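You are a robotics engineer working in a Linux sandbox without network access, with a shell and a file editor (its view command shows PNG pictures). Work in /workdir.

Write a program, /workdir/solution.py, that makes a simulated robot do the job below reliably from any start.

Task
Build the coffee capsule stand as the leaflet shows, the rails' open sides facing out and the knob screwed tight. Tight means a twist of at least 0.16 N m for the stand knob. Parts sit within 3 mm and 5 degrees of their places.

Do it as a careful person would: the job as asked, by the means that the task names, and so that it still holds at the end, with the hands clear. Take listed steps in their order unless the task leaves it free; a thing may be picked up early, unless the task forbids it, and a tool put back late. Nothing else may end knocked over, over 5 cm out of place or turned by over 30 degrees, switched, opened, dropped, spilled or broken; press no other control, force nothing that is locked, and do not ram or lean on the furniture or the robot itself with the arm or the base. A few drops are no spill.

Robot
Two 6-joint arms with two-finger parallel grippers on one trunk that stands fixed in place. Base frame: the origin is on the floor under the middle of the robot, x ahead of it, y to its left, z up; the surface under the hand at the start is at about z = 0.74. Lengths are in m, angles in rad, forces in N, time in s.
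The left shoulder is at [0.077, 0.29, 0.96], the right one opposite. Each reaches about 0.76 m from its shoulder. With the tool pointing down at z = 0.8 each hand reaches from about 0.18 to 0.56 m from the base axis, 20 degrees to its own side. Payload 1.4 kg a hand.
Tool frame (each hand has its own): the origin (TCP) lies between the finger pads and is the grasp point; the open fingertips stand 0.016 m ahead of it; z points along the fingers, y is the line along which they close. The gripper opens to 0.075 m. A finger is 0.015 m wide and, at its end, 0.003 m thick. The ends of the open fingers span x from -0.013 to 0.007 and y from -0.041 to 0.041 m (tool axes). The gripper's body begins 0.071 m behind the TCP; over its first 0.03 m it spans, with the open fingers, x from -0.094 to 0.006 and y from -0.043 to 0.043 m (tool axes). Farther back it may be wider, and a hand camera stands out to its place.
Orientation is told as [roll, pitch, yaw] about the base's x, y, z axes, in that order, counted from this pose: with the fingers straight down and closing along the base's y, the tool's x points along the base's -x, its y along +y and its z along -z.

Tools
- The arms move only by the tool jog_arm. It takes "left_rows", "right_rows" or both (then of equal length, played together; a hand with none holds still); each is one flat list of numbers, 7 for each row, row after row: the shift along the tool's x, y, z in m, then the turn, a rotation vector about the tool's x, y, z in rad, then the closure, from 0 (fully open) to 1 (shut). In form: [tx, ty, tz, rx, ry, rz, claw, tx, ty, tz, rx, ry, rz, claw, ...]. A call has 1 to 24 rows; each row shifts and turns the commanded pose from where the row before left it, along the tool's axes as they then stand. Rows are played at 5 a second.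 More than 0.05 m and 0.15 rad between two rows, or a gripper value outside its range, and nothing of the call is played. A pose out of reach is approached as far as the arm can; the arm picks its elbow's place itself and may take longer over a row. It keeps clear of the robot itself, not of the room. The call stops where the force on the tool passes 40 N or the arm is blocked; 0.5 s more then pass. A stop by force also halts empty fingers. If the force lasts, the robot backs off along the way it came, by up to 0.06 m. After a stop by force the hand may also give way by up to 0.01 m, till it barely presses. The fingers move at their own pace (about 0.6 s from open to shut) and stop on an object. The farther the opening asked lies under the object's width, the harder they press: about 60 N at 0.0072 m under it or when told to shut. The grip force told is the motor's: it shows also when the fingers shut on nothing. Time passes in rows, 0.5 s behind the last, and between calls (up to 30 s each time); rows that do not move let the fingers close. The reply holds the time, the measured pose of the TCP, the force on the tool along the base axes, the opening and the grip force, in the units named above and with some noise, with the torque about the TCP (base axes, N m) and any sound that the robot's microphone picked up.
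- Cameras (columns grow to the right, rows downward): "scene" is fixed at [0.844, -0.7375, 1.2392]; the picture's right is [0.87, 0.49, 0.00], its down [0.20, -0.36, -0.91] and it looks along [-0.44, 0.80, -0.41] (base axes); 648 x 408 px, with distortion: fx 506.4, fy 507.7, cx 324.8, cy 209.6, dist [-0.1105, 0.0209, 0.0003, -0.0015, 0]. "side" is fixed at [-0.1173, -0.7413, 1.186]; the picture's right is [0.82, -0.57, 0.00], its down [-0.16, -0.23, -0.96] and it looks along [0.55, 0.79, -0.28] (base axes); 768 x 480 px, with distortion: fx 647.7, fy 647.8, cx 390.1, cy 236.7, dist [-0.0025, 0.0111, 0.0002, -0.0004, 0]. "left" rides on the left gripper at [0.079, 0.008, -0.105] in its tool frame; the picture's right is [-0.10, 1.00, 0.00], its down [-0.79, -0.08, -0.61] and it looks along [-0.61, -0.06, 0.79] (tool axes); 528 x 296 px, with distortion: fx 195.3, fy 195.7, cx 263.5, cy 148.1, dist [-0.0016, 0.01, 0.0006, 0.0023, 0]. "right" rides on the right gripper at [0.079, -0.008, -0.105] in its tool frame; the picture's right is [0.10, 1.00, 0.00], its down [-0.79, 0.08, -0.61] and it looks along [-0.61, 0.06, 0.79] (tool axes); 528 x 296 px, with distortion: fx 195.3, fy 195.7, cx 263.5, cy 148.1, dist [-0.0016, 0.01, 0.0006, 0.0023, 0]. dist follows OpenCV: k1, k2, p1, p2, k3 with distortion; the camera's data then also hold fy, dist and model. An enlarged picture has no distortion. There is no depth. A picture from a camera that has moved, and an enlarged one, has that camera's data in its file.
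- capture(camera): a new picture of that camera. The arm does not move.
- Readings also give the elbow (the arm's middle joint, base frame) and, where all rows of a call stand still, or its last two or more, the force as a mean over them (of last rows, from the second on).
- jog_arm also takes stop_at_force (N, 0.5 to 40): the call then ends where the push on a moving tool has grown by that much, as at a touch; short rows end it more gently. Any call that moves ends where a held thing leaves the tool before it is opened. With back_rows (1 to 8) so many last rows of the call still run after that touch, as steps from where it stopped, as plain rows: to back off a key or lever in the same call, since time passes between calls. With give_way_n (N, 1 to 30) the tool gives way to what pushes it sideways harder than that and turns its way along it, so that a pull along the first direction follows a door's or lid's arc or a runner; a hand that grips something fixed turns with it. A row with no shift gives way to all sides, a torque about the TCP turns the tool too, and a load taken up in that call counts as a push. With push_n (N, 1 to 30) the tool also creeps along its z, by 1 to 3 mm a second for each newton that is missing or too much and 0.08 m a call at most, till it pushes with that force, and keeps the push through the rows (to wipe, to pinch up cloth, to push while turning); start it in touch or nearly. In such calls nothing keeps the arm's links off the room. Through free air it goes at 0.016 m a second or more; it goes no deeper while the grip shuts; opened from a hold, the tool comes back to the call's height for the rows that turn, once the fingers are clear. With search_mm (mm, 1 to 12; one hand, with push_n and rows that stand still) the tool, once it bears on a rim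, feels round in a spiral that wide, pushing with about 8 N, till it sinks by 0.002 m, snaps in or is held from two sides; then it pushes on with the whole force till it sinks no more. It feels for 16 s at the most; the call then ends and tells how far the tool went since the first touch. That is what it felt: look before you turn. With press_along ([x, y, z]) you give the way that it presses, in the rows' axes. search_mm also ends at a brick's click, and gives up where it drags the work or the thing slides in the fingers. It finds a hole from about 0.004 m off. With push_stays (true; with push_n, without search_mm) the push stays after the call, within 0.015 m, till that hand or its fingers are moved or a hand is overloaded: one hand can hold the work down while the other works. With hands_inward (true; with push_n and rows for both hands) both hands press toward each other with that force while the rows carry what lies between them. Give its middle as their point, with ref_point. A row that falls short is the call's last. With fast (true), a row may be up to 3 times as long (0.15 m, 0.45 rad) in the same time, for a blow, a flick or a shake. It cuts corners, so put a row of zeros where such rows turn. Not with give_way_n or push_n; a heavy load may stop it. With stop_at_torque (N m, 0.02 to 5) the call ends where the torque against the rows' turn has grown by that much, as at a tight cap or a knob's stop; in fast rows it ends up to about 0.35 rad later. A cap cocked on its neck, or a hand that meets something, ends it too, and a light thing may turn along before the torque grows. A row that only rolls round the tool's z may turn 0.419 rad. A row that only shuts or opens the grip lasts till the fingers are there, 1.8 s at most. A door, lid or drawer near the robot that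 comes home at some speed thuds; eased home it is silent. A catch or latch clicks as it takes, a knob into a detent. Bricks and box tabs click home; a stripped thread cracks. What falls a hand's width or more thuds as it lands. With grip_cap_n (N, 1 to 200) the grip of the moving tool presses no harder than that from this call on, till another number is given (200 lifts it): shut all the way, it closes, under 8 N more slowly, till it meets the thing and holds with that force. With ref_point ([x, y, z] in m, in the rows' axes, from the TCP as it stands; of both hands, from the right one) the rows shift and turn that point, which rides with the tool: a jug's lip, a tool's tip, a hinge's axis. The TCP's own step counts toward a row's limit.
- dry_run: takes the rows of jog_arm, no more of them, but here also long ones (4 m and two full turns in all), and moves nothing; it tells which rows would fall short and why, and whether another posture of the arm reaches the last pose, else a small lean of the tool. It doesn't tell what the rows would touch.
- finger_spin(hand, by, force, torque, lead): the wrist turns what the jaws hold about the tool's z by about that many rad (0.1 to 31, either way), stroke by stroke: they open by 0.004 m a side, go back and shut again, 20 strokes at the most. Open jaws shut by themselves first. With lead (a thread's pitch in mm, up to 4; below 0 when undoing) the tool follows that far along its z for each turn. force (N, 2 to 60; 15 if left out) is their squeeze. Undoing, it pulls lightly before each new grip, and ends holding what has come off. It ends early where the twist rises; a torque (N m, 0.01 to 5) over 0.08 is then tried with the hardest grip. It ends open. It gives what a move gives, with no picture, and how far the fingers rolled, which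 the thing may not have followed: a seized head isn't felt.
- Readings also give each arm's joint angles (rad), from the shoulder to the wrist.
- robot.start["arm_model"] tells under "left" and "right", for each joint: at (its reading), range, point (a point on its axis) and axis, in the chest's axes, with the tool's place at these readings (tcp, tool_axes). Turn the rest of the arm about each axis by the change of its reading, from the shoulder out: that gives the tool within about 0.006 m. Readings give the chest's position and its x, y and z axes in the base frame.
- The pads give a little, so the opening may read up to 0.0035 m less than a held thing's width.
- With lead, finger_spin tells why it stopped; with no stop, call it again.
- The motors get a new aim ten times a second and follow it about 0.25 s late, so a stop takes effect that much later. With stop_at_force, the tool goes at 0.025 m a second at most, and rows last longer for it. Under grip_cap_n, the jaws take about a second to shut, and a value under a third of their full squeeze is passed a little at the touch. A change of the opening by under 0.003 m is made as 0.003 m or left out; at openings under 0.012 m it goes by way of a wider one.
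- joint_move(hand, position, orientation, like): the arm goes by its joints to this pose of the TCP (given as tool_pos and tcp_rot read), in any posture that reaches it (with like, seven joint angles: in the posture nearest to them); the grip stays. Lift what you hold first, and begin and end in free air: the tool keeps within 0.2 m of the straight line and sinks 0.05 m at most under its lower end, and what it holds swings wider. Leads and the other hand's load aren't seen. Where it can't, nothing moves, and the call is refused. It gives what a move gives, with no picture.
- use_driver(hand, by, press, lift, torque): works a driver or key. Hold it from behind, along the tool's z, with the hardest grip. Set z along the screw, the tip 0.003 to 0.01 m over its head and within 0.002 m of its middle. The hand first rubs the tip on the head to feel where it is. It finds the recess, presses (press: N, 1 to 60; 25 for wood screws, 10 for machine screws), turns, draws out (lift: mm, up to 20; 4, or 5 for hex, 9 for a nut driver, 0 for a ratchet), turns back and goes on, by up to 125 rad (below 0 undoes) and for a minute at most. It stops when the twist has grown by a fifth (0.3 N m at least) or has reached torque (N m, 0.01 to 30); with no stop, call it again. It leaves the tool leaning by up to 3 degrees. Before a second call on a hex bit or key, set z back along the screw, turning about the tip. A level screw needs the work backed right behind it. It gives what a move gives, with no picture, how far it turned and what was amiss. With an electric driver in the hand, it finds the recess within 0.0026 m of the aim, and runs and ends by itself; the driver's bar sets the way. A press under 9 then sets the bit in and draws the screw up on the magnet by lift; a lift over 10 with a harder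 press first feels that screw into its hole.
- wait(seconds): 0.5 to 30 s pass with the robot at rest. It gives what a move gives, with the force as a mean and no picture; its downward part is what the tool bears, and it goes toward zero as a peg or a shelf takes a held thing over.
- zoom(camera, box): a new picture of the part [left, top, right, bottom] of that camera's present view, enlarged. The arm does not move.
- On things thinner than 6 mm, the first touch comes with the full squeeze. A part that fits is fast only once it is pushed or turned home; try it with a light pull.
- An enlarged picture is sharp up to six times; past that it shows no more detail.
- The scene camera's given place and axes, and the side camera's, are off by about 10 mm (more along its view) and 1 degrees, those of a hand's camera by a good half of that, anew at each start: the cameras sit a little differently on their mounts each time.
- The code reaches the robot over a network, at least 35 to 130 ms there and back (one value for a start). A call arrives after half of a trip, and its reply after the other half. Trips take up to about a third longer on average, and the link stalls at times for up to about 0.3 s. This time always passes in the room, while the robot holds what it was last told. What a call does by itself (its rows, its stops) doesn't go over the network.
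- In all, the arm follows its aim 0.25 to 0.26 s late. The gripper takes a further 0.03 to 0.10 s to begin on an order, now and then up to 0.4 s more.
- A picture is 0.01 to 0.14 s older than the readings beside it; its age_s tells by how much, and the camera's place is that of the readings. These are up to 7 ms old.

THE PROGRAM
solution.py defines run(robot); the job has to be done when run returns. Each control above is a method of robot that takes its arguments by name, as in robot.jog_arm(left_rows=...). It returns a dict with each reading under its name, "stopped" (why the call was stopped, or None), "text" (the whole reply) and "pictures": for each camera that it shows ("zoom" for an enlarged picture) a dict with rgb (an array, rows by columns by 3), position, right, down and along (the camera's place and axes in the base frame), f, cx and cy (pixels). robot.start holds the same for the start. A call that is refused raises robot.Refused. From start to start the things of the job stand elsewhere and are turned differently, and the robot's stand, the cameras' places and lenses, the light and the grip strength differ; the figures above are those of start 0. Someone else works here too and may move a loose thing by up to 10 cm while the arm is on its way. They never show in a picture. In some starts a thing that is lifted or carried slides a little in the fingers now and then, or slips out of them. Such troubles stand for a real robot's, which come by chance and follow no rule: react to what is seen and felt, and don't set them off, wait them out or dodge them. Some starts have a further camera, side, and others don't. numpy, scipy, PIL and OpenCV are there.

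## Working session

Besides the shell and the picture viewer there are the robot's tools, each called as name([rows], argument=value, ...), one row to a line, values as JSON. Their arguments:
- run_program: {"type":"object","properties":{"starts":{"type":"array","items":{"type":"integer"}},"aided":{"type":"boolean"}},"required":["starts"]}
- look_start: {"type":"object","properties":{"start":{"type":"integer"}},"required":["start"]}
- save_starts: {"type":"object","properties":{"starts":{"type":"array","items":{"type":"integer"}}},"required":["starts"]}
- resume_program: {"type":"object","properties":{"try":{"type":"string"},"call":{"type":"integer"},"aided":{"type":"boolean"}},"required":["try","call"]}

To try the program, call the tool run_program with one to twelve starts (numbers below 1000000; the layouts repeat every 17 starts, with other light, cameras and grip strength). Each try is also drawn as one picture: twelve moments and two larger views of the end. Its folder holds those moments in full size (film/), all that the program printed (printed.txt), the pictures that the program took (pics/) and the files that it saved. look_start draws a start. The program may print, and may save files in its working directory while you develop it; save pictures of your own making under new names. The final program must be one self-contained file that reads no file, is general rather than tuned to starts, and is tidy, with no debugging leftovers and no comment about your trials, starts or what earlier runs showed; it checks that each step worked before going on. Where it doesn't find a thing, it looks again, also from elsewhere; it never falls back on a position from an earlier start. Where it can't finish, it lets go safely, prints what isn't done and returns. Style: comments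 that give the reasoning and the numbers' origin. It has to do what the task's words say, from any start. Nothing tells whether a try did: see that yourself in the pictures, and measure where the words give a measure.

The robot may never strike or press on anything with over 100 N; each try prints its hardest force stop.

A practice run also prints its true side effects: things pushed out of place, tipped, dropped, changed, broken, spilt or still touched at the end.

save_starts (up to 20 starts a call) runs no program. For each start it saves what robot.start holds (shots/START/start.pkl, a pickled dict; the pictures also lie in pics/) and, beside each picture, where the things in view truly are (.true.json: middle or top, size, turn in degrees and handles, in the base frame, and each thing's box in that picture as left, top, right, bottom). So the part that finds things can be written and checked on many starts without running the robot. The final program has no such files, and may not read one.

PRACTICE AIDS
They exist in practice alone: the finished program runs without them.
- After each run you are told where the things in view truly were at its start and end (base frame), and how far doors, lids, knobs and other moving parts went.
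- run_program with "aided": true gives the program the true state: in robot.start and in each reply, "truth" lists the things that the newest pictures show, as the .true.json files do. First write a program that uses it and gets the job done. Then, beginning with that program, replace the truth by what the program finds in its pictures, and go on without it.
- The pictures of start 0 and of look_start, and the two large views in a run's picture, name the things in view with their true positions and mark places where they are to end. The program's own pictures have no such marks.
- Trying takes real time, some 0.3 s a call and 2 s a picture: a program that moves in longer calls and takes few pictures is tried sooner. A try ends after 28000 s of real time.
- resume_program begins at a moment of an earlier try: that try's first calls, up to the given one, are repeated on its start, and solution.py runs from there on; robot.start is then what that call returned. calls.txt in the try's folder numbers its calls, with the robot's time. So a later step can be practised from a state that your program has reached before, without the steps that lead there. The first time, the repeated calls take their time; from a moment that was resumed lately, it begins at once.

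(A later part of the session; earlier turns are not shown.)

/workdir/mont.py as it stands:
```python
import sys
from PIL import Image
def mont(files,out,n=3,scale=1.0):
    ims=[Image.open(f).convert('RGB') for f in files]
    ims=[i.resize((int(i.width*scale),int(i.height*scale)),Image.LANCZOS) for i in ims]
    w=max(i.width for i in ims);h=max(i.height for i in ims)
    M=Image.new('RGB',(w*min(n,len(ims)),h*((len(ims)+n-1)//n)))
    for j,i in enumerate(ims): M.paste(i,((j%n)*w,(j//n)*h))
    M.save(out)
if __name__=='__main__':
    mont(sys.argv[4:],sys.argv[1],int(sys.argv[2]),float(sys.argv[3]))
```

```bash
cd /workdir && cat dev/h_job.py
```

```text
# ---------------------------------------------------------------------------
# The job, in the leaflet's order
# ---------------------------------------------------------------------------

RUNNING_GRIP = 18       # N; the knob slips in it at about 0.2 N m, which spares the thread
TIGHT = 0.16            # N m, from the task
ENOUGH = 1.4 * TIGHT    # as measured, which is uncertain by about 0.03 N m
UPRIGHT = 2 * DEG       # a rail that leans less than this drops back on its shoulders


def inward_lean(rail, slot):
    return np.arcsin(rail.pose[:3, 2] @ slot.pose[:3, 0])


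class Job(Hands):
    def __init__(self, robot):
        super().__init__(robot)
        self.twist, self.at_hand = 0.0, None

    def seats(self, part):
        """Where the part may go. A rail's open side, its -x, faces away from the rod."""
        if part in self.rails:
            slots = [Body("slot", None, frame(R=R) @ frame([-SLOT_RADIUS, 0, PLATE + RAIL_HALF]), self.black)
                     for R in turned(0, 90)]
            return [s for s in slots if not any(r.seat and norm(r.place - s.place) < 0.02 for r in self.rails)]
        height = {self.ring: RING_SEAT, self.black: BLACK_SEAT, self.cream: CREAM_SEAT, self.knob: KNOB_START}[part]
        if part is self.cream:
            return [Body("seat", None, upright(height * UP, bearing_of(self.black.local[:3, 0]) + k * np.pi / 2),
                         self.foot) for k in range(4)]
        return [Body("seat", None, frame(height * UP, R), self.foot) for R in turned(0, 30)]

    def sits_in(self, part, seat):
        """Within the task's 3 mm and 5 degrees, less a margin for the measurement.

        A rail may still lean toward the rod, till the cream disc is due.
        """
        miss = offset(seat.pose, part.pose)
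        if part is self.knob:
            return self.on_rod(part) and (miss[2] < -1 * MM or tilt_of(part.pose) < 4.5 * DEG)
        if part in self.rails and not self.cream.seat:
            shoulders = apply(part.pose, -RAIL_HALF * UP) - apply(seat.pose, -RAIL_HALF * UP)
            return norm(shoulders) < 3.5 * MM and norm(miss[3:]) < 12 * DEG and inward_lean(part, seat) > -4 * DEG
        if self.on_rod(part):
            miss[:2] = 0
        if part in (self.ring, self.black):
            miss[3:] = tilt_of(part.pose), 0, 0
        return norm(miss[:3]) < 2.5 * MM and norm(miss[3:]) < 4.5 * DEG

    def build_in(self, part):
        """Counts the part as built in, if it is in one of its seats."""
        part.seat = None
        seat = next((s for s in self.seats(part) if self.sits_in(part, s)), None)
        if seat:
            self.suppose(part, seat)
        else:
            part.put(part.pose)
        return seat is not None

    def suppose(self, part, seat):
        """Takes the part to be right in the seat, but for the play that it has there."""
        part.put(part.pose, seat.parent)
        part.seat = seat
        if part is self.knob:
            part.local = frame(part.local[2, 3] * UP)
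        elif part not in self.rails:
            part.local = frame(seat.local[:3, 3], part.local[:3, :3])
        elif abs(inward_lean(part, seat)) < UPRIGHT:
            part.local = seat.local

    def inspect(self, arm, part=None):
        """From a hand's width off, checks the stand, its rails and the part that was just let go."""
        heading, height = arm.toward(self.foot.place), 0.235 if part is self.cream or self.cream.seat else 0.175
        views = [frame(self.foot.place - back * level(heading) + height * UP, attitude(heading, 18 * DEG))
                 for back in (0.1, 0.13, 0.16, 0.2)]
        self.travel(arm, next((T for T in views if arm.slack(T) > 0.015), views[-1]))
        arm.grip(WIDE_OPEN)
        if part:
            part.seat = None
            self.suppose(part, min(self.seats(part), key=lambda s: norm(s.place - part.place)))
        if part is None or part in self.rails:
            self.sight_stand(arm)
        # Once the cream disc is known to be on, the rails are captive.
        captive = self.cream.seat and part is not self.cream
        checked = {r: spread(1, 0.5, 1, 2) for r in self.rails if r.seat and not captive}
        if part:
            checked[part] = spread(2 if part in self.rails else 0.2, 3, 2, 5)
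        if checked:
            main = part or min(checked, key=lambda r: norm(r.place - arm.camera.place))
            closer = np.vstack([p.outline for p in (checked if main in self.rails else [main])])
            traces = self.sight(arm, main, checked[main], closer, self.looseness() | checked, least=-1)
            for p in checked:
                hidden = p is not part and sum(len(t.points) for t in traces if t.body is p) < 60
                if not (hidden or share_met(traces, p) > 0.55) or not self.build_in(p):
                    p.lose()
        for p in checked:
            if not p.seat:
                raise Trouble(f"the {p.name} is not in its seat")

    def sight_stand(self, arm):
        # Loaded on one side, the black disc rocks by up to 3 degrees and takes the rails along.
        top, loose = self.top(), {p: 3 * doubt for p, doubt in self.looseness().items()}
        if top is self.black:
            with contextlib.suppress(Trouble):
                return self.sight(arm, top, loose[top], others=loose, least=0.85)
            self.find_turn(arm)
        try:
            return self.sight(arm, top, loose[top], others=loose, least=0.45)
        except Trouble:
            self.foot.lose()
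            raise

    def find_turn(self, arm):
        """The carousel may have spun. The disc's outline repeats every 45 degrees, so the rails count too."""
        riders = [p for p in self.parts if p.rides_on(self.black)]
        view, scene, start, turns = arm.picture(self.foot.outline), self.scene(arm), self.black.local, []
        fine, odds = np.arange(-3, 3.1, 1.5) * DEG, view.edge_odds[3]
        for coarse in np.arange(-180, 180, 7.5) * DEG:
            self.black.local = upright((0, 0, 0), coarse) @ start
            support = sum(Trace(view, p, scene).support(odds, np.array([self.spun(p.pose, a) for a in fine]))
                          for p in riders)
            turns.append((support.max() - 0.02 * abs(coarse), coarse + fine[support.argmax()]))
        self.black.local = upright((0, 0, 0), max(turns)[1]) @ start

    def find_stand(self):
        top = self.top()
        probe, local = Part(top.name, top.shape, top.colour, top.rests), frame() if top is self.foot else top.local
        probe.last_pose = (self.board.pose if self.foot.last_pose is None else self.foot.last_pose) @ local
        if not self.search(probe, self.busy, height=local[2, 3]):
            raise Hopeless("the stand is nowhere to be seen")
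        self.foot.put(upright([*probe.place[:2], BOARD_Z], bearing_of((probe.pose @ inv(local))[:3, 0])))
        loose = self.looseness() | {self.foot: spread(3, 0.01, 0.01, 0.01)}
        self.sight(self.busy, top, loose[top], others=loose, least=0.45)

    def spun(self, T, angle):
        """T turned round the rod."""
        return upright(self.foot.place, angle) @ frame(-self.foot.place) @ T

    def arc(self, T, angle):
        return [self.spun(T, a) for a in np.linspace(0, angle, int(abs(angle) / 0.125) + 2)[1:]]

    def turn_to_front(self, slot):
        """The turn after which the slot faces the right arm, which fetches the rails."""
        return wrap(self.right.toward(self.foot.place) - bearing_of(slot.pose[:3, 0]))

    def sweep(self, slot, slots):
        """How far to turn a rail in that slot, so that it and the next free slot flank the front."""
        behind = [wrap(self.turn_to_front(slot) - self.turn_to_front(s)) for s in slots if s is not slot]
        nearest = min(behind, key=lambda angle: abs(angle - 10 * DEG))
        return self.turn_to_front(slot) - np.sign(nearest) * 45 * DEG

    def turn_carousel(self, arm, angle):
        """The black disc runs on its bearing, so a rail in its slot serves as a crank."""
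        arm.relax()
        arm.move(*self.arc(raised(arm.pose, -2 * MM), angle))
        self.black.local = upright((0, 0, 0), angle) @ self.black.local

    def bring_slot_round(self):
        """Takes a rail that is already in and turns a free slot toward the front by it."""
        wanted = min(map(self.turn_to_front, self.seats(self.rails[0])), key=abs, default=-45 * DEG)
        angles = np.copysign(np.clip(abs(wanted), 25 * DEG, np.array([90, 70, 45, 25]) * DEG), wanted)
        cranks = [r for r in self.rails if r.seat]
        for angle, rail in itertools.product(dict.fromkeys([*angles, -angles[2]]), cranks):
            plan = self.plan(rail, [rail], 0, lambda start: self.arc(start.pose, angle))
            if plan:
                arm, hold, _ = plan
                self.grasp(arm, rail, hold)
                self.turn_carousel(arm, angle)
                self.let_go(arm)
                self.withdraw(arm)
                return self.inspect(arm, rail)
        raise Trouble("no free slot can be reached")

    def stand_up(self, rail):
        """The fingers go down astride the rod and open against the tabs of two opposite rails."""
        def astride(height):
            return frame(self.foot.place + height * UP - R @ PAD, R)

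        options = []
        for arm, side, askew, lean in itertools.product(self.arms, (-90, 90), (-15, 0, 15), range(25, 56, 5)):
            R = attitude(bearing_of(rail.pose[:3, 0]) + (side + askew) * DEG, lean * DEG)
            options.append((self.strain(arm, astride(ROD_TOP + 0.025)) + abs(askew) / 15, arm, R))
        cost, arm, R = min(options, key=lambda option: option[0])
        if cost == np.inf:
            return self.bring_slot_round()
        if arm is not self.busy:
            self.inspect(arm)       # from close by, too little of the board shows to place a hand
        arm.grip(40)
        self.travel(arm, astride(ROD_TOP + 0.02))
        for height in (ROD_TOP + 0.005, ROD_TOP - 0.012):
            loose = self.looseness()
            self.sight(arm, self.foot, loose[self.foot], others=loose, least=0.3)
            arm.settle(astride(height), across=1 * MM)
        # The fingertips are now just over the tabs. A light grip finds the rod and centres the hand.
        arm.grip(0, 8)
        if not 5 < arm.opening < 12:
            arm.grip(40)
            raise Trouble("the rod is not between the fingers")
        arm.relax()
        arm.grip(17)        # 3.5 mm off the rod, and as much off a leaning rail
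        between_tabs = raised(arm.pose, astride(CREAM_SEAT + 6 * MM)[2, 3] - arm.pose[2, 3])
        arm.shift(offset(arm.pose, between_tabs))
        arm.settle(between_tabs, across=1.5 * MM)
        if offset(arm.pose, between_tabs)[2] < -4 * MM:
            raise Trouble("the fingers do not get between the rails")
        arm.relax()
        for gap in (40, 63):        # the backs of the fingers end 1 mm short of upright rails
            arm.grip(gap, 10)
        self.withdraw(arm)
        self.inspect(arm)

    def mount(self, part):
        """One try at getting the part from where it lies into its seat."""
        part.last_pose = part.pose
        goals, depth = self.seats(part), TAB
        if part in (self.ring, self.black):
            # These two are on the rod once they are past its shoulder, 10 mm under its top.
            for goal in goals:
                goal.local[2, 3] = ROD_TOP - 0.018
        if part not in self.rails:
            depth = ROD_TOP - goals[0].local[2, 3]
        rise = depth + 0.02
        sweeping = (part in self.rails and len(goals) > 1
                    and self.plan(part, goals, rise, lambda slot: self.arc(slot.pose, self.sweep(slot, goals))))
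        plan = sweeping or self.plan(part, goals, rise)
        if not plan:
            return self.make_reachable(part)
        arm, hold, goal = plan
        self.grasp(arm, part, hold)
        self.carry(arm, raised(goal.pose, rise))
        if part is self.knob:
            self.start_thread(arm, goal, depth)
            return self.screw(arm)
        sag = self.insert(arm, goal, depth)
        if sweeping:
            self.turn_carousel(arm, self.sweep(goal, goals))
        if part in (self.ring, self.black):
            self.slide_down(arm, sag)
        else:
            self.let_go(arm)
        self.withdraw(arm)
        self.inspect(arm, part)

    def slide_down(self, arm, sag):
        """Leads the part down till the rod nears the gripper's body, 73 mm behind the pads.

        From there the rod guides it to its seat.
        """
        part = arm.load
        height = ROD_TOP - part.grip[2] - min(0.07 / np.cos(lean_of(arm.pose)), 0.1)
        yaw = bearing_of(part.pose[:3, 0])
        while height < ROD_TOP - 0.02:
            goal = upright(self.foot.place + height * UP, yaw)
            T = goal @ inv(part.local)
            if arm.slack(T) > 0.005 and self.clearance(arm, T, [part, self.foot], part.width + TAKE_GAP) > 6 * MM:
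                self.lower(arm, goal, sag, 0.012)
                break
            height += 0.005
        self.let_go(arm, TAKE_GAP)
        part.put(upright(part.place, yaw))

    def ready(self, part):
        """Tells if the part is a rail that can be taken from a holder."""
        return part in self.rails and self.in_holder(part.pose) and bool(self.picks(part, self.working_holds(part)))

    def make_reachable(self, part):
        """No one hold serves both ends, so either the part or its seat has to be moved first."""
        part.failures += 1
        if self.ready(part):
            return self.bring_slot_round()
        picks = self.makeshift_picks(part)
        if not picks:
            return self.shove(part)
        _, arm, hold = picks[0]
        self.grasp(arm, part, hold)
        self.put_aside(arm)
        if tilt_of(part.pose) > 5 * DEG:
            part.lose()

    # -- the knob --

    def knob_grip(self, heading, lean):
        return frame([*self.foot.place[:2], self.knob.place[2]]) @ hold_on(self.knob, heading, lean)

    def stroke_for(self, arm):
        """(half the stroke, lean): the widest turn about the rod that the leaning hand can make.

        An upright hand, which finger_spin would need, seldom reaches the top of the rod.
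        """
        middle = arm.toward(self.foot.place)
        away = [self.knob, self.foot, self.cream, self.other(arm).hand, self.other(arm).wrist]
        for half, lean in itertools.product(np.arange(55, 14, -5) * DEG, np.array([35, 40, 45, 50]) * DEG):
            ends = [self.knob_grip(middle + k * half, lean) for k in (-1, 0, 1)]
            if all(arm.slack(T) > 0.02 and self.clearance(arm, T, away) > 0.008 for T in ends):
                return half, lean
        return 0, 0

    def twist_read(self, arm):
        """The torque against a clockwise turn, with the wrist's own friction in it."""
        return float(arm.value("torque")[2])

    def sight_knob(self, arm):
        self.sight(arm, self.knob, spread(0.2, 1, 0.5, 0.01), others=self.looseness())

    def leave_knob(self, arm):
        self.let_go(arm, 12)
        self.knob.put(frame([*self.foot.place[:2], self.knob.place[2]]), self.foot)

    def start_thread(self, arm, goal, depth):
        """Sets the knob on the stud and turns it in the same grip, till it withstands a light pull."""
        for _ in range(3):
            self.insert(arm, goal, depth)
            T = frame([*self.foot.place[:2], self.knob.place[2]], goal.pose[:3, :3]) @ inv(self.knob.local)
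            way = [T, *itertools.takewhile(lambda T: arm.slack(T) > 0.01, self.arc(T, -60 * DEG))]
            arm.move(*[arm.linkage.pressing(T, 1.5) for T in way])
            # The joints' friction takes up to 2.5 N of the pull; the foot alone weighs more than all of it.
            arm.move(arm.linkage.pressing(way[-1], -4.5))
            caught = self.knob.place[2] < BOARD_Z + ROD_TOP + 3 * MM
            if caught:
                arm.move(way[-1])
                self.leave_knob(arm)
                return self.rise(arm)
            arm.move(raised(T, 0.015))
        raise Trouble("the knob's thread does not catch")

    def screw(self, arm):
        """Runs the knob down stroke by stroke, about six turns of a 1 mm thread, then tightens it."""
        arm = max(self.arms, key=lambda a: (self.stroke_for(a)[0], -self.stroke_for(a)[1], a is arm))
        (half, lean), middle = self.stroke_for(arm), arm.toward(self.foot.place)
        if not half:
            raise Trouble("no hand can turn the knob")
        arm.grip(self.knob.width + 12)
        self.travel(arm, raised(self.knob_grip(middle, lean), 0.025))
        # A look at both ends of the stroke, so that the hand circles the rod without pulling at it.
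        for turn, height in ((0, 0.025), (0, 0), (-half, 0)):
            arm.move(*self.arc(raised(self.knob_grip(middle, lean), height), turn), speed=0.06)
            self.sight_knob(arm)
        heights, running, seated = [], [0.0], False
        while len(heights) < 14 or heights[-14] - heights[-1] > 0.7 * MM:
            # Toward the stroke's ends the stretched arm's friction swamps the twist, so the
            # tightening is done in the middle.
            start = middle + (15 * DEG if seated else half)
            arm.move(*self.arc(self.knob_grip(heading_of(arm.pose), lean), wrap(start - heading_of(arm.pose))))
            self.sight_knob(arm)
            heights.append(self.knob.local[2, 3])
            arm.settle(self.knob_grip(start, lean), across=1 * MM)
            self.close_on(arm, self.knob, RUNNING_GRIP)
            if seated:
                self.twist, seated = self.tighten(arm, np.clip(np.median(running), 0.05, 0.1)), False
            else:
                way = self.arc(self.knob_grip(start, lean), -2 * half)
                seated = self.run_down(arm, way, heights[-1] < KNOB_SEAT + 1.2 * MM, running)
            self.leave_knob(arm)
            if self.twist > ENOUGH:
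                self.withdraw(arm)
                return self.inspect(arm, self.knob)
        raise Trouble("the knob does not run down its thread")

    def run_down(self, arm, way, near_seat, running):
        """One stroke; tells if the knob met its seat. The torques read on the way are added to running.

        Near the seat the stroke goes in pieces, to end soon after the twist has risen.
        """
        for piece in np.array_split(way, min(8, len(way)) if near_seat else 1):
            arm.move(*[arm.linkage.pressing(T, 0.7) for T in piece], rest=2)
            if near_seat and self.twist_read(arm) > 0.14:
                return True
            running.append(self.twist_read(arm))
        return False

    def tighten(self, arm, friction):
        """Winds the soft wrist up a little at a time, to well over the twist asked for. Returns that twist.

        The hand presses down meanwhile, or the foot would turn on the mat at about 0.3 N m.
        friction is what the torque read while the knob ran free. One reading scatters by
        0.06 N m, so the mean of four counts.
        """
        arm.relax()
        arm.grip(0, 55)
        T, twists, most, wanted = arm.pose, [0.0] * 4, 0.0, 1.75 * TIGHT
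        last_heading = heading_of(T) - 40 * DEG
        while len(twists) < 36 and most < wanted and wrap(heading_of(T) - last_heading) > 0:
            T = self.arc(T, -np.clip(wanted + 0.08 - twists[-1], 0, 0.36) / Linkage.STIFFNESS[-1])[-1]
            arm.move(arm.linkage.pressing(T, 4), speed=0.04, rest=3)
            twists.append(self.twist_read(arm) - friction)
            most = max(most, np.mean(twists[-4:]))
        arm.relax()
        arm.grip(0, RUNNING_GRIP)
        return most

    # -- the whole --

    def to_do(self):
        return [p for p in self.parts[1:] if not p.seat or (p is self.knob and self.twist < ENOUGH)]

    def next_part(self):
        """The rails may go in any order. One that has fallen is easier to get once the others are
        gone, so it waits, unless it lies against the stand.
        """
        def delay(rail):
            if rail.known and self.in_holder(rail.pose):
                return 0 if self.ready(rail) else 3
            if rail.known and self.makeshift_picks(rail):
                return np.sign(norm((rail.outline - self.foot.place)[:, :2]).min() - 0.07)
            return 3

        part = self.to_do()[0]
        if part in self.rails:
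            return min((r for r in self.rails if not r.seat), key=lambda r: delay(r) + r.failures // 2)
        return part

    def advance(self):
        """Finds what is lost, then goes at the next part that is not yet built in."""
        if not self.foot.known:
            self.find_stand()
        # Large things first: once known, their hubs and rims can't be taken for the small ones.
        for lost in sorted(self.parts, key=lambda p: -p.shape.radius):
            if not lost.known:
                near_stand = lost.last_pose is not None and norm((lost.last_pose[:3, 3] - self.foot.place)[:2]) < 0.06
                self.search(lost, self.busy, [seat.pose for seat in self.seats(lost)[:4]] if near_stand else ())
        part = self.at_hand = self.next_part()
        if not part.known:
            raise Hopeless(f"the {part.name} is nowhere to be seen")
        leaning = [rail for rail in self.rails if part is self.cream and inward_lean(rail, rail.seat) > UPRIGHT]
        if leaning:
            self.stand_up(leaning[0])
        elif not self.build_in(part):
            self.mount(part)
        elif part is self.knob:
            part.seat = None
            self.screw(self.busy)

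    def empty(self, arm):
        """What is well down the rod, or on its thread, is let go there; all else is put aside."""
        part = arm.load
        depth = {self.ring: 0.015, self.black: 0.015, self.knob: 0.002}.get(part, np.inf)
        if arm.holding and not (self.on_rod(part) and part.place[2] < BOARD_Z + ROD_TOP - depth):
            with contextlib.suppress(Trouble):
                self.put_aside(arm)
            if arm.holding:
                try:
                    self.lay_down(arm)
                except Trouble:
                    self.lower(arm, raised(part.pose, -0.25), arm.lead, 0.01)
        if arm.holding:
            self.let_go(arm)
            self.withdraw(arm)
        if part:
            part.lose()
            arm.load = None
        self.withdraw(arm)

    def recover(self):
        """Empties the hand, checks the stand and forgets the part, so that it is looked for afresh."""
        self.empty(self.busy)
        if self.at_hand in self.to_do():
            self.at_hand.failures += 1
            self.at_hand.lose()
        if self.foot.known:
            self.inspect(self.busy)

    def build(self):
        self.find_board()
        troubled = False
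        for _ in range(45):
            try:
                if troubled:
                    self.recover()
                    troubled = False
                if not self.to_do():
                    return
                self.advance()
            except Trouble as trouble:
                print(f"Trying again: {trouble}.")
                troubled = True
        raise Trouble("too many tries have failed")

    def hands_off(self):
        with contextlib.suppress(Trouble):
            if self.busy.load:
                self.empty(self.busy)
        for arm in self.arms:
            with contextlib.suppress(Trouble):
                self.park(arm)


def run(robot):
    job = Job(robot)
    try:
        job.build()
        print(f"The stand is built; the knob took {job.twist:.2f} N m.")
    except (Trouble, Hopeless) as trouble:
        print(f"Stopped, as {trouble}. Not done: " + ", ".join(p.name for p in job.to_do()))
    job.hands_off()
```

```bash
cd /workdir && ./lg 035_start1 200 | head -90; ls runs/035_start1/d | head -60 | tr '\n' ' '
```

```text
[5] find_mount True [-6. 0.2 6.2 0. 0.1 -0.1] 
[6] first_fix True [51.3 57. 0.2 1.2 0.9 2.2] mat [ 93. 119. 93.] 
[13] find_mount True [ 0.6 0. -3.8 0.1 0. -0.1] 
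[14] first_fix True [ 0.2 -8.4 -1.2 -0.9 -0.2 -1.8] mat [ 94. 125. 104.] 
[18] find_board [408.7 -57. 752. ] 
[20] search foot [408.3 -57.6 752.2] tilt 0.2 yaw -0 
[22] find_stand foot [408.8 -57. 752. ] tilt 0.0 yaw -0 
[24] search black disc [239.7 -0.4 752. ] tilt 0.0 yaw 93 (4s)
[34] search cream disc [518.6 192.4 752.1] tilt 0.0 yaw 68 (27s)
[36] search knob [ 276.4 -130.2 752.1] tilt 0.4 yaw 1 
[38] search bearing [354.5 77.5 752. ] tilt 0.2 yaw -0 
[38] plan bearing right lean 35 z 10 from 60 to seat 30 
[49] grasp r lead [ 0.4 -0.3 -3. ] gap 30.6 off [-0.3 -0.4 0.2 0.4 0.2 -0.1] 
[68] lower 9.6 r lead [ 0. -0.8 -13.6] gap 30.4 
[72] lower 3.5 r lead [ 1.1 -0.9 -13.6] gap 30.2 
[74] lower 77.2 r lead [ 1.1 -0.9 -13.6] gap 30.2 
[81] TROUBLE the bearing is not in its seat inspect<mount<advance<adv<build
[85] inspect stand 
[139] search bearing [562.4 39.4 775.2] tilt 126.6 yaw -143 (12s)
[139] plan bearing NONE 
[147] TROUBLE the bearing is not where it should be sight<grasp<make_reachable<mount<advance<adv<build
[152] inspect stand 
[173] search bearing [565.9 42.1 772.5] tilt 130.4 yaw -143 (3s)
[173] plan bearing NONE 
[181] TROUBLE the bearing is not where it should be sight<grasp<make_reachable<mount<advance<adv<build
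[186] inspect stand 
[207] search bearing [563.4 42.7 770.3] tilt 130.9 yaw -143 (3s)
[207] plan bearing NONE 
[214] TROUBLE the bearing is not where it should be sight<grasp<make_reachable<mount<advance<adv<build
[219] inspect stand 
[241] search bearing [564.6 39.5 768.5] tilt 131.4 yaw -143 (4s)
[241] plan bearing NONE 
[248] TROUBLE the bearing is not where it should be sight<grasp<make_reachable<mount<advance<adv<build
[253] inspect stand 
[275] search bearing [565.5 41.9 770.3] tilt 130.4 yaw -143 (4s)
[275] plan bearing NONE 
[283] TROUBLE the bearing is not where it should be sight<grasp<make_reachable<mount<advance<adv<build
[288] inspect stand 
[309] search bearing [566.5 42.3 769. ] tilt 130.9 yaw -143 (4s)
[309] plan bearing NONE 
[316] TROUBLE the bearing is not where it should be sight<grasp<make_reachable<mount<advance<adv<build
[321] inspect stand 
[343] search bearing [565.9 41.7 769.6] tilt 130.8 yaw -143 (4s)
[343] plan bearing NONE 
[350] TROUBLE the bearing is not where it should be sight<grasp<make_reachable<mount<advance<adv<build
[355] inspect stand 
[377] search bearing [566.4 41.7 767.5] tilt 130.6 yaw -143 (4s)
[377] plan bearing NONE 
[385] TROUBLE the bearing is not where it should be sight<grasp<make_reachable<mount<advance<adv<build
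[390] inspect stand 
[411] search bearing [567.3 41.8 767.1] tilt 131.4 yaw -143 (4s)
[411] plan bearing NONE 
[418] TROUBLE the bearing is not where it should be sight<grasp<make_reachable<mount<advance<adv<build
[423] inspect stand 
[443] search bearing [566.1 42.4 768.5] tilt 130.9 yaw -143 (4s)
[443] plan bearing NONE 
[451] TROUBLE the bearing is not where it should be sight<grasp<make_reachable<mount<advance<adv<build
[456] inspect stand 
[478] search bearing [566.4 40.4 768.3] tilt 131.2 yaw -143 (4s)
[478] plan bearing NONE 
[486] TROUBLE the bearing is not where it should be sight<grasp<make_reachable<mount<advance<adv<build
[491] inspect stand 
[568] search bearing lost (15s)
[568] NOT FOUND bearing
ABORT
cpu 133 wall 704
0008.png 0010.png 0016.png 0018.png 0022.png 0032.png 0042.png 0045.png 0052.png 0055.png 0060.png 0074.png 0081.png 0085.png 0094.png 0105.png 0116.png 0124.png 0132.png 0143.png 0147.png 0152.png 0156.png 0162.png 0167.png 0171.png 0177.png 0181.png 0186.png 0190.png 0196.png 0201.png 0205.png 0211.png 0214.png 0219.png 0223.png 0229.png 0235.png 0239.png 0245.png 0248.png 0253.png 0257.png 0263.png 0269.png 0273.png 0279.png 0283.png 0288.png 0292.png 0298.png 0303.png 0307.png 0313.png 0316.png 0321.png 0325.png 0331.png 0337.png 
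```

```bash
cd /workdir && cat dev/g_hands.py
```

```text
# ---------------------------------------------------------------------------
# Taking parts, carrying them and putting them down
# ---------------------------------------------------------------------------

FIRM_GRIP, RAIL_GRIP = 45, 30       # N; the rails' walls are thin
SWIVEL_GRIP = 8                     # N; lets a rail pivot between the pads, but not slide
TAKE_GAP, LEAVE_GAP = 16, 8         # mm by which the open jaws are wider than the part
SHOVE_GAP = 4                       # mm
BEST_LEAN = 35 * DEG                # gives reach, and lets the rod pass far between the fingers
WORKING_LEANS = np.array([10, 20, 25, 30, 35, 40, 45, 50]) * DEG    # the camera sees the part's foot
GROUND_LEANS = np.array([-30, -20, 0, 20, 35, 44]) * DEG    # neither gripper nor camera meets the mat
HANDY = np.array([-0.11, 0, 0])     # on the board: in front of the stand, where both arms reach well
# Between flat pads a part can slide along them, and pivot about the line of the jaws.
IN_HAND = np.array([2.5 * MM, 0.7 * MM, 2.5 * MM, 1.5 * DEG, 6 * DEG, 1.5 * DEG])


def hold_on(part, heading, lean):
    """The tool's pose in the part's frame."""
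    R = attitude(heading, lean)
    return frame(part.grip - R @ PAD, R)


def top_end_held(in_hand):
    """A rail's pose in the hand, with the end that is nearer to the pads counted as its top."""
    return in_hand @ END_FOR_END if apply(inv(in_hand), PAD)[2] < 0 else in_hand


def firmly_held(rail):
    """The pads are wholly on its sides, or it would pivot at a touch; and its tab is in view."""
    x, _, z = apply(inv(rail.local), PAD) / MM
    return -7 < x < 4 and z < 51 and 0 < lean_of(inv(rail.local)) < 58 * DEG


def flattened(part, pose):
    """Where a part comes to lie, on its side, that is let go at pose with one end on the board."""
    x, z = np.copysign(1, pose[2, 0]) * UP, level(bearing_of(pose[:3, 2]))
    return part.resting(np.r_[pose[:2, 3], BOARD_Z], np.c_[x, np.cross(z, x), z])


def drawn_back(T, up, back):
    return frame(up * UP - back * level(heading_of(T))) @ T


def swung(T, angle):
    """T leaning farther by angle, about the line through the pads."""
    return T @ frame(PAD, rot([0, -angle, 0])) @ frame(-PAD)


class Hands(Finder):
    # -- planning --

    def strain(self, arm, T):
        """How awkward a pose is: near the end of reach, or with the wrist turned or bent far."""
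        slack = arm.slack(T)
        if slack < 0.012:
            return np.inf
        return (0.01 / slack + wrap(heading_of(T) - arm.toward(T[:3, 3])) ** 2 / 4
                + (lean_of(T) - BEST_LEAN) ** 2 + 4 * T[2, 1] ** 2)

    def room_at(self, arm, part, T, gap, ignore=()):
        """The hand's clearance at T from all but the part and the other arm, which will make way."""
        return self.clearance(arm, T, [part, self.room[0], self.other(arm).hand, self.other(arm).wrist, *ignore], gap)

    def over_ground(self, arm, T, gap):
        room = self.room[0]
        cloud = np.vstack([hand_shape(gap).cloud, arm.wrist.shape.cloud])
        return room.shape.distance(apply(inv(room.pose) @ T, cloud)).min()

    def picks(self, part, holds, arms=None, pose=None):
        """(cost, arm, hold) for those of the (cost, hold) that can be had, the cheapest first."""
        picks, gap, pose = [], part.width + TAKE_GAP, part.pose if pose is None else pose
        leeway = (5 if part in self.rails else 3) * MM
        for arm, (cost, hold) in itertools.product(arms or self.arms, holds):
            T = pose @ hold
            cost += self.strain(arm, raised(T, 0.04)) if T[2, 2] < -0.5 else np.inf
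            if cost < np.inf:
                # The grip may go a little higher, to keep twice the arm's jitter off the board.
                lack = max(0, 2 * MM - self.over_ground(arm, T, gap))
                T = raised(T, lack)
                room = self.room_at(arm, part, T, gap) if lack < leeway and arm.slack(T) > 0.008 else 0
                if room > 2 * MM:
                    picks.append((cost + 3 * MM / room, arm, inv(pose) @ T))
        return sorted(picks, key=lambda pick: pick[0])

    def working_holds(self, part):
        """(cost, hold). A rail is better held deep, so that it may slide a little."""
        if part in self.rails:
            return [(cost, raised(hold_on(part, heading, lean), -deeper))
                    for heading in (0, np.pi) for lean in WORKING_LEANS for cost, deeper in ((0.6, 0), (0, 14 * MM))]
        return [(0, hold_on(part, heading, lean)) for heading in np.arange(0, 360, 15) * DEG for lean in WORKING_LEANS]

    def can_leave_rail(self, arm, T):
        """The arm has the reach to take the fingers off over the rail's top, or backward."""
        return max(arm.slack(drawn_back(T, *way)) for way in ((0.07, 0), (0.01, 0.03))) > 0.008

    def plan(self, part, goals, rise, onward=lambda goal: []):
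        """(arm, hold, goal) to take the part to rise over one of the goals, or None.

        onward gives the further poses of the part that the same hold has to reach from a goal.
        """
        best, least, gap = None, np.inf, part.width + LEAVE_GAP
        for cost, arm, hold in self.picks(part, self.working_holds(part)):
            for goal in goals if cost < least else ():
                end, later = raised(goal.pose @ hold, 4 * MM), [T @ hold for T in onward(goal)]
                total = cost + sum(self.strain(arm, T) for T in [raised(goal.pose, rise) @ hold, *later[-1:]])
                room = min(self.room_at(arm, part, end, gap), self.over_ground(arm, end, gap)) if total < least else 0
                if room > 3 * MM and total + 3 * MM / room < least:
                    turning = [p for p in self.parts if p.rides_on(self.foot)]
                    if (all(self.room_at(arm, part, T, gap, turning) > 6 * MM for T in later)
                            and (part not in self.rails or self.can_leave_rail(arm, [end, *later][-1]))):
                        best, least = (arm, hold, goal), total + 3 * MM / room
        return best

    def rail_holds(self, rail, headings, leans):
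        """(cost, hold) at several places along the rail: the nearer to an end, the cheaper."""
        return [(-slide / 50, end @ raised(hold_on(rail, heading * DEG, lean * DEG), slide * MM))
                for end, slide, heading, lean in itertools.product((frame(), END_FOR_END), (12, 0, -14, -28),
                                                                   headings, leans)]

    def swivel_picks(self, rail, pose=None):
        """Picks after which the rail can be stood on its tab, the camera clearing the mat.

        The right arm alone reaches the holders.
        """
        holds = [(cost + 3 * abs(lean_of(inv(top_end_held(inv(hold)))) - BEST_LEAN), hold)
                 for cost, hold in self.rail_holds(rail, [0], range(-55, 90, 10)) if self.can_swivel(inv(hold))]
        return self.picks(rail, holds, [self.right], pose)

    def can_swivel(self, in_hand):
        hold = inv(top_end_held(in_hand))
        lowest = apply(hold, self.right.wrist.shape.cloud)[:, 2].min() + RAIL_HALF + TAB
        return hold[1, 1] > 0 and -65 * DEG < lean_of(hold) < 92 * DEG and lowest > 8 * MM

    def round_picks(self, part, leans, pose=None):
        """Picks from all round: the cheaper, the nearer to upright the part can be set down."""
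        holds = [(3 * np.min(wrap(lean * DEG - GROUND_LEANS) ** 2), hold_on(part, heading * DEG, lean * DEG))
                 for heading in range(0, 360, 15) for lean in leans]
        return self.picks(part, holds, pose=pose)

    def makeshift_picks(self, part):
        leans = range(-175, 180, 10)
        if part in self.rails:
            return self.swivel_picks(part) or self.picks(part, self.rail_holds(part, [0, 180], leans))
        return self.round_picks(part, leans)

    def elbow_room(self, part, places):
        """How far, seen from above, each of the places is from all other things."""
        obstacles = np.vstack([apply(b.pose, b.shape.cloud) for b in self.things() if b is not part])
        return KDTree(obstacles[:, :2]).query(places[..., :2])[0]

    def landing(self, arm, leans, swings=(0,), suits=lambda pose: True):
        """A pose at which the load rests on a free patch of the mat, near the front if possible.

        The hand has the first of the leans that serves, and room to swing by each of swings.
        """
        part, spots = arm.load, grid(np.arange(-0.15, 0.07, 0.03), np.arange(-0.27, 0.28, 0.03))
        room = self.elbow_room(part, self.board.place + spots)
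        costs = 2 * norm(spots - HANDY) + 0.08 / (room + 0.001)
        for lean in leans:
            options = []
            for k, turn in itertools.product(np.flatnonzero(room > 0.035), np.arange(-105, 106, 15) * DEG):
                place = self.board.place + spots[k]
                pose = part.resting(place, attitude(arm.toward(place) + turn, lean) @ part.local[:3, :3])
                options.append((costs[k] + self.strain(arm, pose @ inv(part.local)), pose))
            for cost, pose in sorted(options, key=lambda option: option[0]):
                hands = [swung(pose @ inv(part.local), swing) for swing in swings]
                if (cost < np.inf and (self.ground(apply(pose, 1.2 * part.shape.cloud)) == BOARD_Z).all()
                        and all(min(arm.slack(T), arm.slack(raised(T, 0.03))) > 0.012 for T in hands)
                        and self.room_at(arm, None, pose @ inv(part.local), None) > 0.012
                        and all(self.room_at(arm, part, T, part.width + LEAVE_GAP) > 0.012 for T in hands)
                        and suits(pose)):
                    return pose
        raise Trouble(f"there is no room to put the {part.name} down")

    # -- doing --

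    def sight(self, arm, part, doubt=IN_HAND, closer=None, others=None, least=0.65):
        """Measures the part anew; other parts ({part: spread}) may have shifted as well.

        The enlarged picture shows the part, or else the points given as closer. At least
        that share of its edges has to be met. A poor fit is taken as the start of a new one,
        since it may have brought other edges into view.
        """
        parts = {**(others or {}), part: doubt}
        bodies = [arm.hand, *parts]
        views = [arm.picture(), arm.picture(part.outline if closer is None else closer)]
        best, traces = [b.local for b in bodies], None
        for _ in range(3):
            tried = self.measure(arm, views, parts)
            if share_met(tried, part) > least:
                best, traces, least = [b.local for b in bodies], tried, share_met(tried, part) + 0.05
            if least > 0.9:
                break
        for body, local in zip(bodies, best):
            body.local = local
        if traces is None:
            raise Trouble(f"the {part.name} is not where it should be")
        self.learn(arm, traces)
        return traces

    def close_on(self, arm, part, force):
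        arm.grip(0, force)
        part.put(part.pose, arm.hand)
        part.seat, arm.load = None, part
        self.check_grip(arm)

    def check_grip(self, arm):
        if not arm.holding:
            raise Trouble(f"the {arm.load.name} is not in the fingers")

    def approach(self, arm, T):
        """Between tall neighbours the hand goes down in stages, and finds its bearings at each."""
        stages = [T]
        while self.room_at(arm, None, stages[0], None) < 0.012 and arm.slack(raised(stages[0], 0.04)) > 0.012:
            stages.insert(0, raised(stages[0], 0.04))
        self.travel(arm, stages[0])
        for here, there in itertools.pairwise(stages):
            self.look(arm)
            arm.settle(here, across=2 * MM, height=5 * MM)
            arm.shift(offset(here, there), rest=1)

    def grasp(self, arm, part, hold):
        """The part is looked at twice on the way in, as someone may have moved it meanwhile."""
        arm.grip(part.width + TAKE_GAP)
        self.approach(arm, raised(part.pose @ hold, 0.04))
        tilt = 0.7 if tilt_of(part.pose) < 3 * DEG else 5
        self.sight(arm, part, spread(3, 1, tilt, 4))
        arm.move(raised(part.pose @ hold, 0.02), raised(part.pose @ hold, 7 * MM), speed=0.06)
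        self.sight(arm, part, spread(2, 1, tilt, 2))
        arm.settle(part.pose @ hold, across=1 * MM, height=0.8 * MM)
        self.close_on(arm, part, RAIL_GRIP if part in self.rails else FIRM_GRIP)

    def on_rod(self, part):
        """This near the axis and under the rod's top, a part can only have the rod in its hole."""
        x, y, z = part.place - self.foot.place
        return part not in self.rails and np.hypot(x, y) < 0.012 and z < ROD_TOP

    def lift(self, arm):
        """Straight up, out of a holder or a slot, or off the rod."""
        over_rod = BOARD_Z + ROD_TOP + 0.015 - arm.load.place[2]
        self.rise(arm, over_rod if self.on_rod(arm.load) else min(0.025, over_rod))
        self.check_grip(arm)
        if self.on_rod(arm.load):
            raise Trouble(f"the {arm.load.name} does not come off the rod")

    def carry(self, arm, goal):
        self.lift(arm)
        self.sight(arm, arm.load)
        self.travel(arm, goal @ inv(arm.load.local))
        self.check_grip(arm)

    def lower(self, arm, goal, sag, stride=5 * MM):
        """Takes the load down to goal, or till it bears with about 3 N. Returns the height left.

        sag is the aim's lead in free air. The trim against friction is bounded, or it would
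        wind up against the rod and drag the foot.
        """
        trim, bound = np.zeros(6), spread(2, 0, 0.5, 0.5)
        for _ in range(40):
            miss = offset(arm.pose, goal @ inv(arm.load.local))
            if miss[2] > -1 * MM or arm.lead[2] < min(sag[2], 5 * MM) - 11 * MM:
                break
            step = miss + sag + trim - arm.lead
            step[2] = -np.clip(-miss[2], 3 * MM, stride)
            trim = np.clip(trim + 0.4 * miss, -bound, bound)
            arm.shift(step)
            self.check_grip(arm)
        return arm.load.place[2] - goal[2, 3]

    def looseness(self):
        """How the stand may have shifted: the foot can slide, the discs can turn and rock."""
        discs = {disc: spread(0.1, 0.1, 0.7, 3) for disc in (self.black, self.cream) if disc.seat}
        return {self.foot: spread(0.7, 0.01, 0.01, 0.01)} | discs

    def sight_over(self, arm):
        """Measures the load together with the stand below it."""
        outline = arm.load.outline
        traces = self.sight(arm, arm.load, closer=np.vstack([outline, outline - 0.03 * UP]), others=self.looseness())
        stand = [t for t in traces if t.body.rides_on(self.foot)]
        if sum(len(t.points) for t in stand) > 60 and share_met(stand) < 0.4:
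            raise Trouble("the stand is not where it was")

    def line_up(self, arm, goal, depth):
        """Brings the load to 3 mm over the first touch. If it has shifted in the fingers it may be
        touching already, so it is lifted clear and looked at afresh.
        """
        part, steady = arm.load, 0
        for _ in range(6):
            before = apply(part.local, part.bottom)
            self.sight_over(arm)
            bottom = apply(part.local, part.bottom)
            if goal.parent is self.black and not firmly_held(part):
                raise Trouble("the rail has slid too far in the fingers")
            if norm(bottom - before) > 4 * MM:
                steady = 0
                self.rise(arm, goal.place[2] + depth + 0.012 - part.place[2])
                arm.move(raised(goal.pose, depth + 0.012) @ inv(part.local), speed=0.05)
            else:
                steady += 1
                arm.settle(raised(goal.pose, depth + 6 * MM / steady) @ inv(part.local), bottom)
                if steady == 2:
                    return
        raise Trouble(f"the {part.name} keeps shifting in the fingers")

    def insert(self, arm, goal, depth):
        """Lines the load up over goal, which lies depth under the first touch, and lowers it in.

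        Returns the sag, as lower takes it.
        """
        part = arm.load
        for _ in range(3):
            self.line_up(arm, goal, depth)
            sag = arm.lead
            # The fits leave 0.4 to 0.5 mm, less than the arm's jitter: a part that stands on
            # an edge is stirred under a light push till it drops in.
            for radius in (4.5 * MM, 6 * MM, None):
                if self.lower(arm, raised(goal.pose, -4 * MM), sag) < 5.5 * MM:
                    # The hand would get as far down if the load gave way in the fingers.
                    self.sight_over(arm)
                    miss = apply(part.pose, part.bottom) - apply(goal.pose, part.bottom)
                    if max(norm(miss[:2]), miss[2]) < 4 * MM:
                        return sag
                    break
                if radius:
                    touch = raised(goal.pose, part.place[2] - goal.place[2]) @ inv(part.local)
                    arm.wriggle(nudged(arm.reading_for(touch), sag), radius)
            self.rise(arm, goal.place[2] + depth + 0.015 - part.place[2])
        raise Trouble(f"the {part.name} does not go in")

    def let_go(self, arm, gap=LEAVE_GAP):
        part = arm.load
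        arm.relax()
        part.put(part.pose)
        arm.load = None
        arm.grip(part.width + gap)

    def rise(self, arm, height=0.04):
        """Back up the way that the hand came down, as far as the arm allows."""
        ways = [T for T in steps(arm.pose, raised(arm.pose, height), 0.005, 1) if arm.slack(T) > 0.003]
        if ways and height > 0:
            arm.move(ways[-1], speed=0.05)

    def withdraw(self, arm):
        """Takes the empty fingers clear, straight up and back: a step to the side could topple a rail."""
        start, options = arm.pose, []
        for up in itertools.takewhile(lambda up: arm.slack(raised(start, up)) > 0.003, np.arange(0.01, 0.075, 0.015)):
            way = list(itertools.takewhile(lambda T: arm.slack(T) > 0.003,
                                           (drawn_back(start, up, back) for back in np.arange(0, 0.035, 0.01))))
            rooms = [self.clearance(arm, T) for T in way]
            # 15 mm of room is enough; of the ways that give it, the plain 4 cm rise is the best.
            options += [(abs(up - 0.04) + 0.02 * k - 30 * min(room, 0.015), way[0], way[k])
                        for k, room in enumerate(rooms) if min(rooms[:k + 1]) > rooms[0] - 1 * MM]
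        if options:
            arm.move(*min(options, key=lambda option: option[0])[1:], speed=0.05)

    def swivel(self, arm):
        """Gives a rail that was picked up lying the usual hold.

        Its tab is pressed on the mat, which keeps it upright while the hand swings round it.
        """
        rail = arm.load
        lean = lean_of(inv(rail.local))
        stand = self.landing(arm, [lean], np.linspace(0, BEST_LEAN - lean, 5))
        self.travel(arm, raised(stand, 0.02) @ inv(rail.local))
        for _ in range(8):
            self.sight(arm, rail, 1.5 * IN_HAND)
            swing = np.clip(BEST_LEAN - lean_of(inv(rail.local)), -30 * DEG, 30 * DEG)
            if abs(swing) < 6 * DEG:
                return
            arm.settle(raised(stand, 6 * MM) @ inv(rail.local), across=3 * MM, height=2 * MM)
            self.lower(arm, raised(stand, -0.012), arm.lead)
            pose, T = rail.pose, arm.pose
            arm.grip(0, SWIVEL_GRIP)
            arm.move(*[arm.linkage.pressing(swung(T, angle), 4.5) for angle in np.linspace(0, swing, 8)], rest=2)
            rail.put(pose, arm.hand)
            arm.grip(0, RAIL_GRIP)
            arm.move(raised(arm.pose, 0.012))
        raise Trouble("the rail does not pivot in the fingers")

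    def into_holder(self, arm):
        rail = arm.load
        others = [p for p in self.parts if p.known and p is not rail]
        slots = [Body("slot", None, frame((12 * MM + RAIL_HALF) * UP), holder) for holder in self.holders
                 if all(norm((p.outline - holder.place)[:, :2]).min() > 0.035 for p in others)]
        for slot in sorted(slots, key=lambda s: self.strain(arm, s.pose @ inv(rail.local))):
            T = slot.pose @ inv(rail.local)
            if (min(arm.slack(T), arm.slack(raised(T, 0.03))) > 0.01
                    and self.room_at(arm, rail, T, rail.width + TAKE_GAP) > 4 * MM):
                self.travel(arm, raised(T, 0.03))
                return self.insert(arm, slot, TAB)
        raise Trouble("no free holder can be reached")

    def lay_down(self, arm):
        """As nearly upright as the hold allows, but a rail flat; and so that the next hold can right it."""
        def suits(pose):
            if part in self.rails:
                return self.swivel_picks(part, flattened(part, pose))
            return tilt_of(pose) < 40 * DEG or self.round_picks(part, range(-55, 70, 10), flattened(part, pose))

        part = arm.load
        lean = lean_of(inv(part.local))
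        if part in self.rails:
            lean = wrap(lean - np.pi / 2, np.pi)
        leans = sorted([np.clip(lean, *GROUND_LEANS[[0, -1]]), *GROUND_LEANS], key=lambda x: abs(wrap(x - lean)))
        rest = self.landing(arm, leans, suits=suits)
        self.travel(arm, raised(rest, 0.025) @ inv(part.local))
        self.look(arm)
        self.lower(arm, raised(rest, -2 * MM), arm.lead)

    def put_aside(self, arm):
        """Leaves the load where it is easy to take again: a rail in a holder, if it can be."""
        part = arm.load
        self.lift(arm)
        with contextlib.suppress(Trouble):
            self.sight(arm, part)
        if part in self.rails and arm is self.right and self.can_swivel(part.local):
            part.local = top_end_held(part.local)
            if not 15 * DEG < lean_of(inv(part.local)) < 50 * DEG:
                self.swivel(arm)
            self.into_holder(arm)
        else:
            self.lay_down(arm)
        self.let_go(arm)
        self.withdraw(arm)

    def shoving_stances(self, part):
        """(arm, pose) with the nearly shut fingers where the part now lies.

        Right beside the stand the hand has room only if it is rolled away from it.
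        """
        middle = part.outline.mean(0)
        for arm, turn, lean, roll in itertools.product(self.arms, range(-90, 91, 30), GROUND_LEANS[2:], (-30, 0, 30)):
            heading = arm.toward(middle) + turn * DEG
            R = rot(roll * DEG * level(heading)) @ attitude(heading, lean)
            T = frame(middle - R @ PAD, R)
            T = raised(T, max(0, 3 * MM - self.over_ground(arm, T, SHOVE_GAP)))
            if (apply(T, PAD)[2] < part.outline[:, 2].max() + 2 * MM and self.strain(arm, T) < np.inf
                    and self.room_at(arm, part, T, SHOVE_GAP) > 2 * MM):
                yield arm, T

    def plan_shove(self, part):
        """(arm, poses) to push the part 5 cm toward free room."""
        outline, stances, options = part.outline, list(self.shoving_stances(part)), []
        for way in map(level, np.arange(0, 360, 15) * DEG):
            there = self.elbow_room(part, outline + np.array([0.02, 0.05])[:, None, None] * way)
            cost = 10 * np.exp(-there / 0.01).mean() + 30 * norm(outline.mean(0) + 0.05 * way - self.board.place - HANDY)
            if part in self.rails:
                cost -= 5 * abs(way @ part.pose[:3, 0])     # on its narrow side, it is pushed over
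            options += [(cost + 0.3 * self.strain(arm, T), arm, T, way) for arm, T in stances]
        for _, arm, T, way in sorted(options, key=lambda option: option[0]):
            behind = itertools.takewhile(lambda T: self.room_at(arm, part, T, SHOVE_GAP) > 2 * MM,
                                         (frame(-back * way) @ T for back in np.arange(0.02, 0.1, 0.005)))
            start = next((T for T in behind if self.room_at(arm, None, T, SHOVE_GAP) > 5 * MM), None)
            if start is not None and self.strain(arm, raised(start, 0.03)) < np.inf:
                poses = [frame(ahead * way) @ start for ahead in np.linspace(0, 0.056, 5)]
                if all(arm.slack(T) > 0.012 and self.room_at(arm, part, T, SHOVE_GAP) > 2 * MM for T in poses[::-1]):
                    return arm, poses
        raise Trouble(f"the {part.name} can't be taken where it lies")

    def shove(self, part):
        """For a part that no hold fits: it is wedged in, on its narrow side, or turned awkwardly."""
        arm, poses = self.plan_shove(part)
        arm.grip(SHOVE_GAP)
        self.approach(arm, raised(poses[0], 0.03))
        self.sight(arm, part, spread(3, 1, 5, 4))
        for T in poses:
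            arm.shift(offset(arm.pose, T))
            arm.shift(offset(arm.pose, T)[2] * UP)
        arm.relax()
        self.rise(arm)
        part.lose()
```

```bash
cd /workdir && sed -n 1,400p runs/035_start1/log.txt | awk -F'[][]' '$2+0>=40 && $2+0<=90' | cut -c1-260; sed -n 55,80p runs/035_start1/calls.txt | cut -c1-200; ls runs/035_start1/pics | sed -n 1,80p | tr '\n' ' '; python3 mont.py v/a.png 1 1 runs/035_start1/d/0060.png runs/035_start1/d/0074.png runs/035_start1/d/0081.png
```

```text
  [42] look r 6.5/1.1 board:100 beari:99(1.9/0.1)
  [45] look r 0.1/0.1 board:100 beari:99(0.4/0.1)
[49] grasp r lead [ 0.4 -0.3 -3. ] gap 30.6 off [-0.3 -0.4 0.2 0.4 0.2 -0.1] 
  [52] look r 0.9/0.2 board:100 *beari:100(1.0/0.1)
  [55] look r 3.2/0.5 board:100 foot:98(0.6/0.0) *beari:99(0.2/0.0)
  [60] look r 0.7/0.1 board:100 foot:99(0.1/0.0) *beari:98(0.1/0.0)
[68] lower 9.6 r lead [ 0. -0.8 -13.6] gap 30.4 
[72] lower 3.5 r lead [ 1.1 -0.9 -13.6] gap 30.2 
  [74] look r 1.3/0.2 board:100 foot:96(0.2/0.0) *beari:98(1.9/11.6)
[74] lower 77.2 r lead [ 1.1 -0.9 -13.6] gap 30.2 
  [81] look r 0.7/0.2 board:100 foot:93(0.6/0.0) beari:11(1.0/0.3)
  [81] look r 0.1/0.0 board:100 foot:93(0.1/0.0) beari:11(0.4/0.8)
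  [81] look r 0.0/0.0 board:100 foot:93(0.0/0.0) beari:10(0.0/0.4)
[81] TROUBLE the bearing is not in its seat inspect<mount<advance<adv<build
  [85] look r 0.4/0.1 board:100 foot:92(0.3/0.0)
[85] inspect stand 
55 72.9 s zoom
56 74.2 s jog_arm
57 75.0 s jog_arm
58 75.8 s jog_arm
59 75.9 s zoom
60 76.0 s zoom
61 77.1 s jog_arm
62 77.9 s jog_arm
63 78.7 s jog_arm
64 79.5 s jog_arm
65 80.3 s jog_arm
66 81.1 s jog_arm
67 81.9 s jog_arm
68 82.7 s jog_arm
69 88.1 s jog_arm
70 93.5 s jog_arm
71 94.4 s jog_arm
72 95.2 s jog_arm
73 95.3 s zoom
74 95.4 s zoom
75 96.7 s jog_arm
76 97.7 s jog_arm
77 99.7 s jog_arm
78 101.2 s jog_arm
79 102.3 s jog_arm
80 102.4 s zoom
000_left.json 000_left.png 000_right.json 000_right.png 000_scene.json 000_scene.png 000_side.json 000_side.png 003_zoom.json 003_zoom.png 006_zoom.json 006_zoom.png 007_zoom.json 007_zoom.png 009_zoom.json 009_zoom.png 011_zoom.json 011_zoom.png 012_zoom.json 012_zoom.png 015_zoom.json 015_zoom.png 016_zoom.json 016_zoom.png 018_zoom.json 018_zoom.png 020_zoom.json 020_zoom.png 021_zoom.json 021_zoom.png 022_zoom.json 022_zoom.png 023_zoom.json 023_zoom.png 024_zoom.json 024_zoom.png 025_zoom.json 025_zoom.png 027_zoom.json 027_zoom.png 028_zoom.json 028_zoom.png 029_zoom.json 029_zoom.png 031_zoom.json 031_zoom.png 032_zoom.json 032_zoom.png 033_zoom.json 033_zoom.png 037_zoom.json 037_zoom.png 038_zoom.json 038_zoom.png 039_zoom.json 039_zoom.png 041_zoom.json 041_zoom.png 042_zoom.json 042_zoom.png 043_zoom.json 043_zoom.png 044_zoom.json 044_zoom.png 048_zoom.json 048_zoom.png 049_zoom.json 049_zoom.png 052_zoom.json 052_zoom.png 053_zoom.json 053_zoom.png 060_zoom.json 060_zoom.png 061_zoom.json 061_zoom.png 063_zoom.json 063_zoom.png 064_zoom.json 064_zoom.png 
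```

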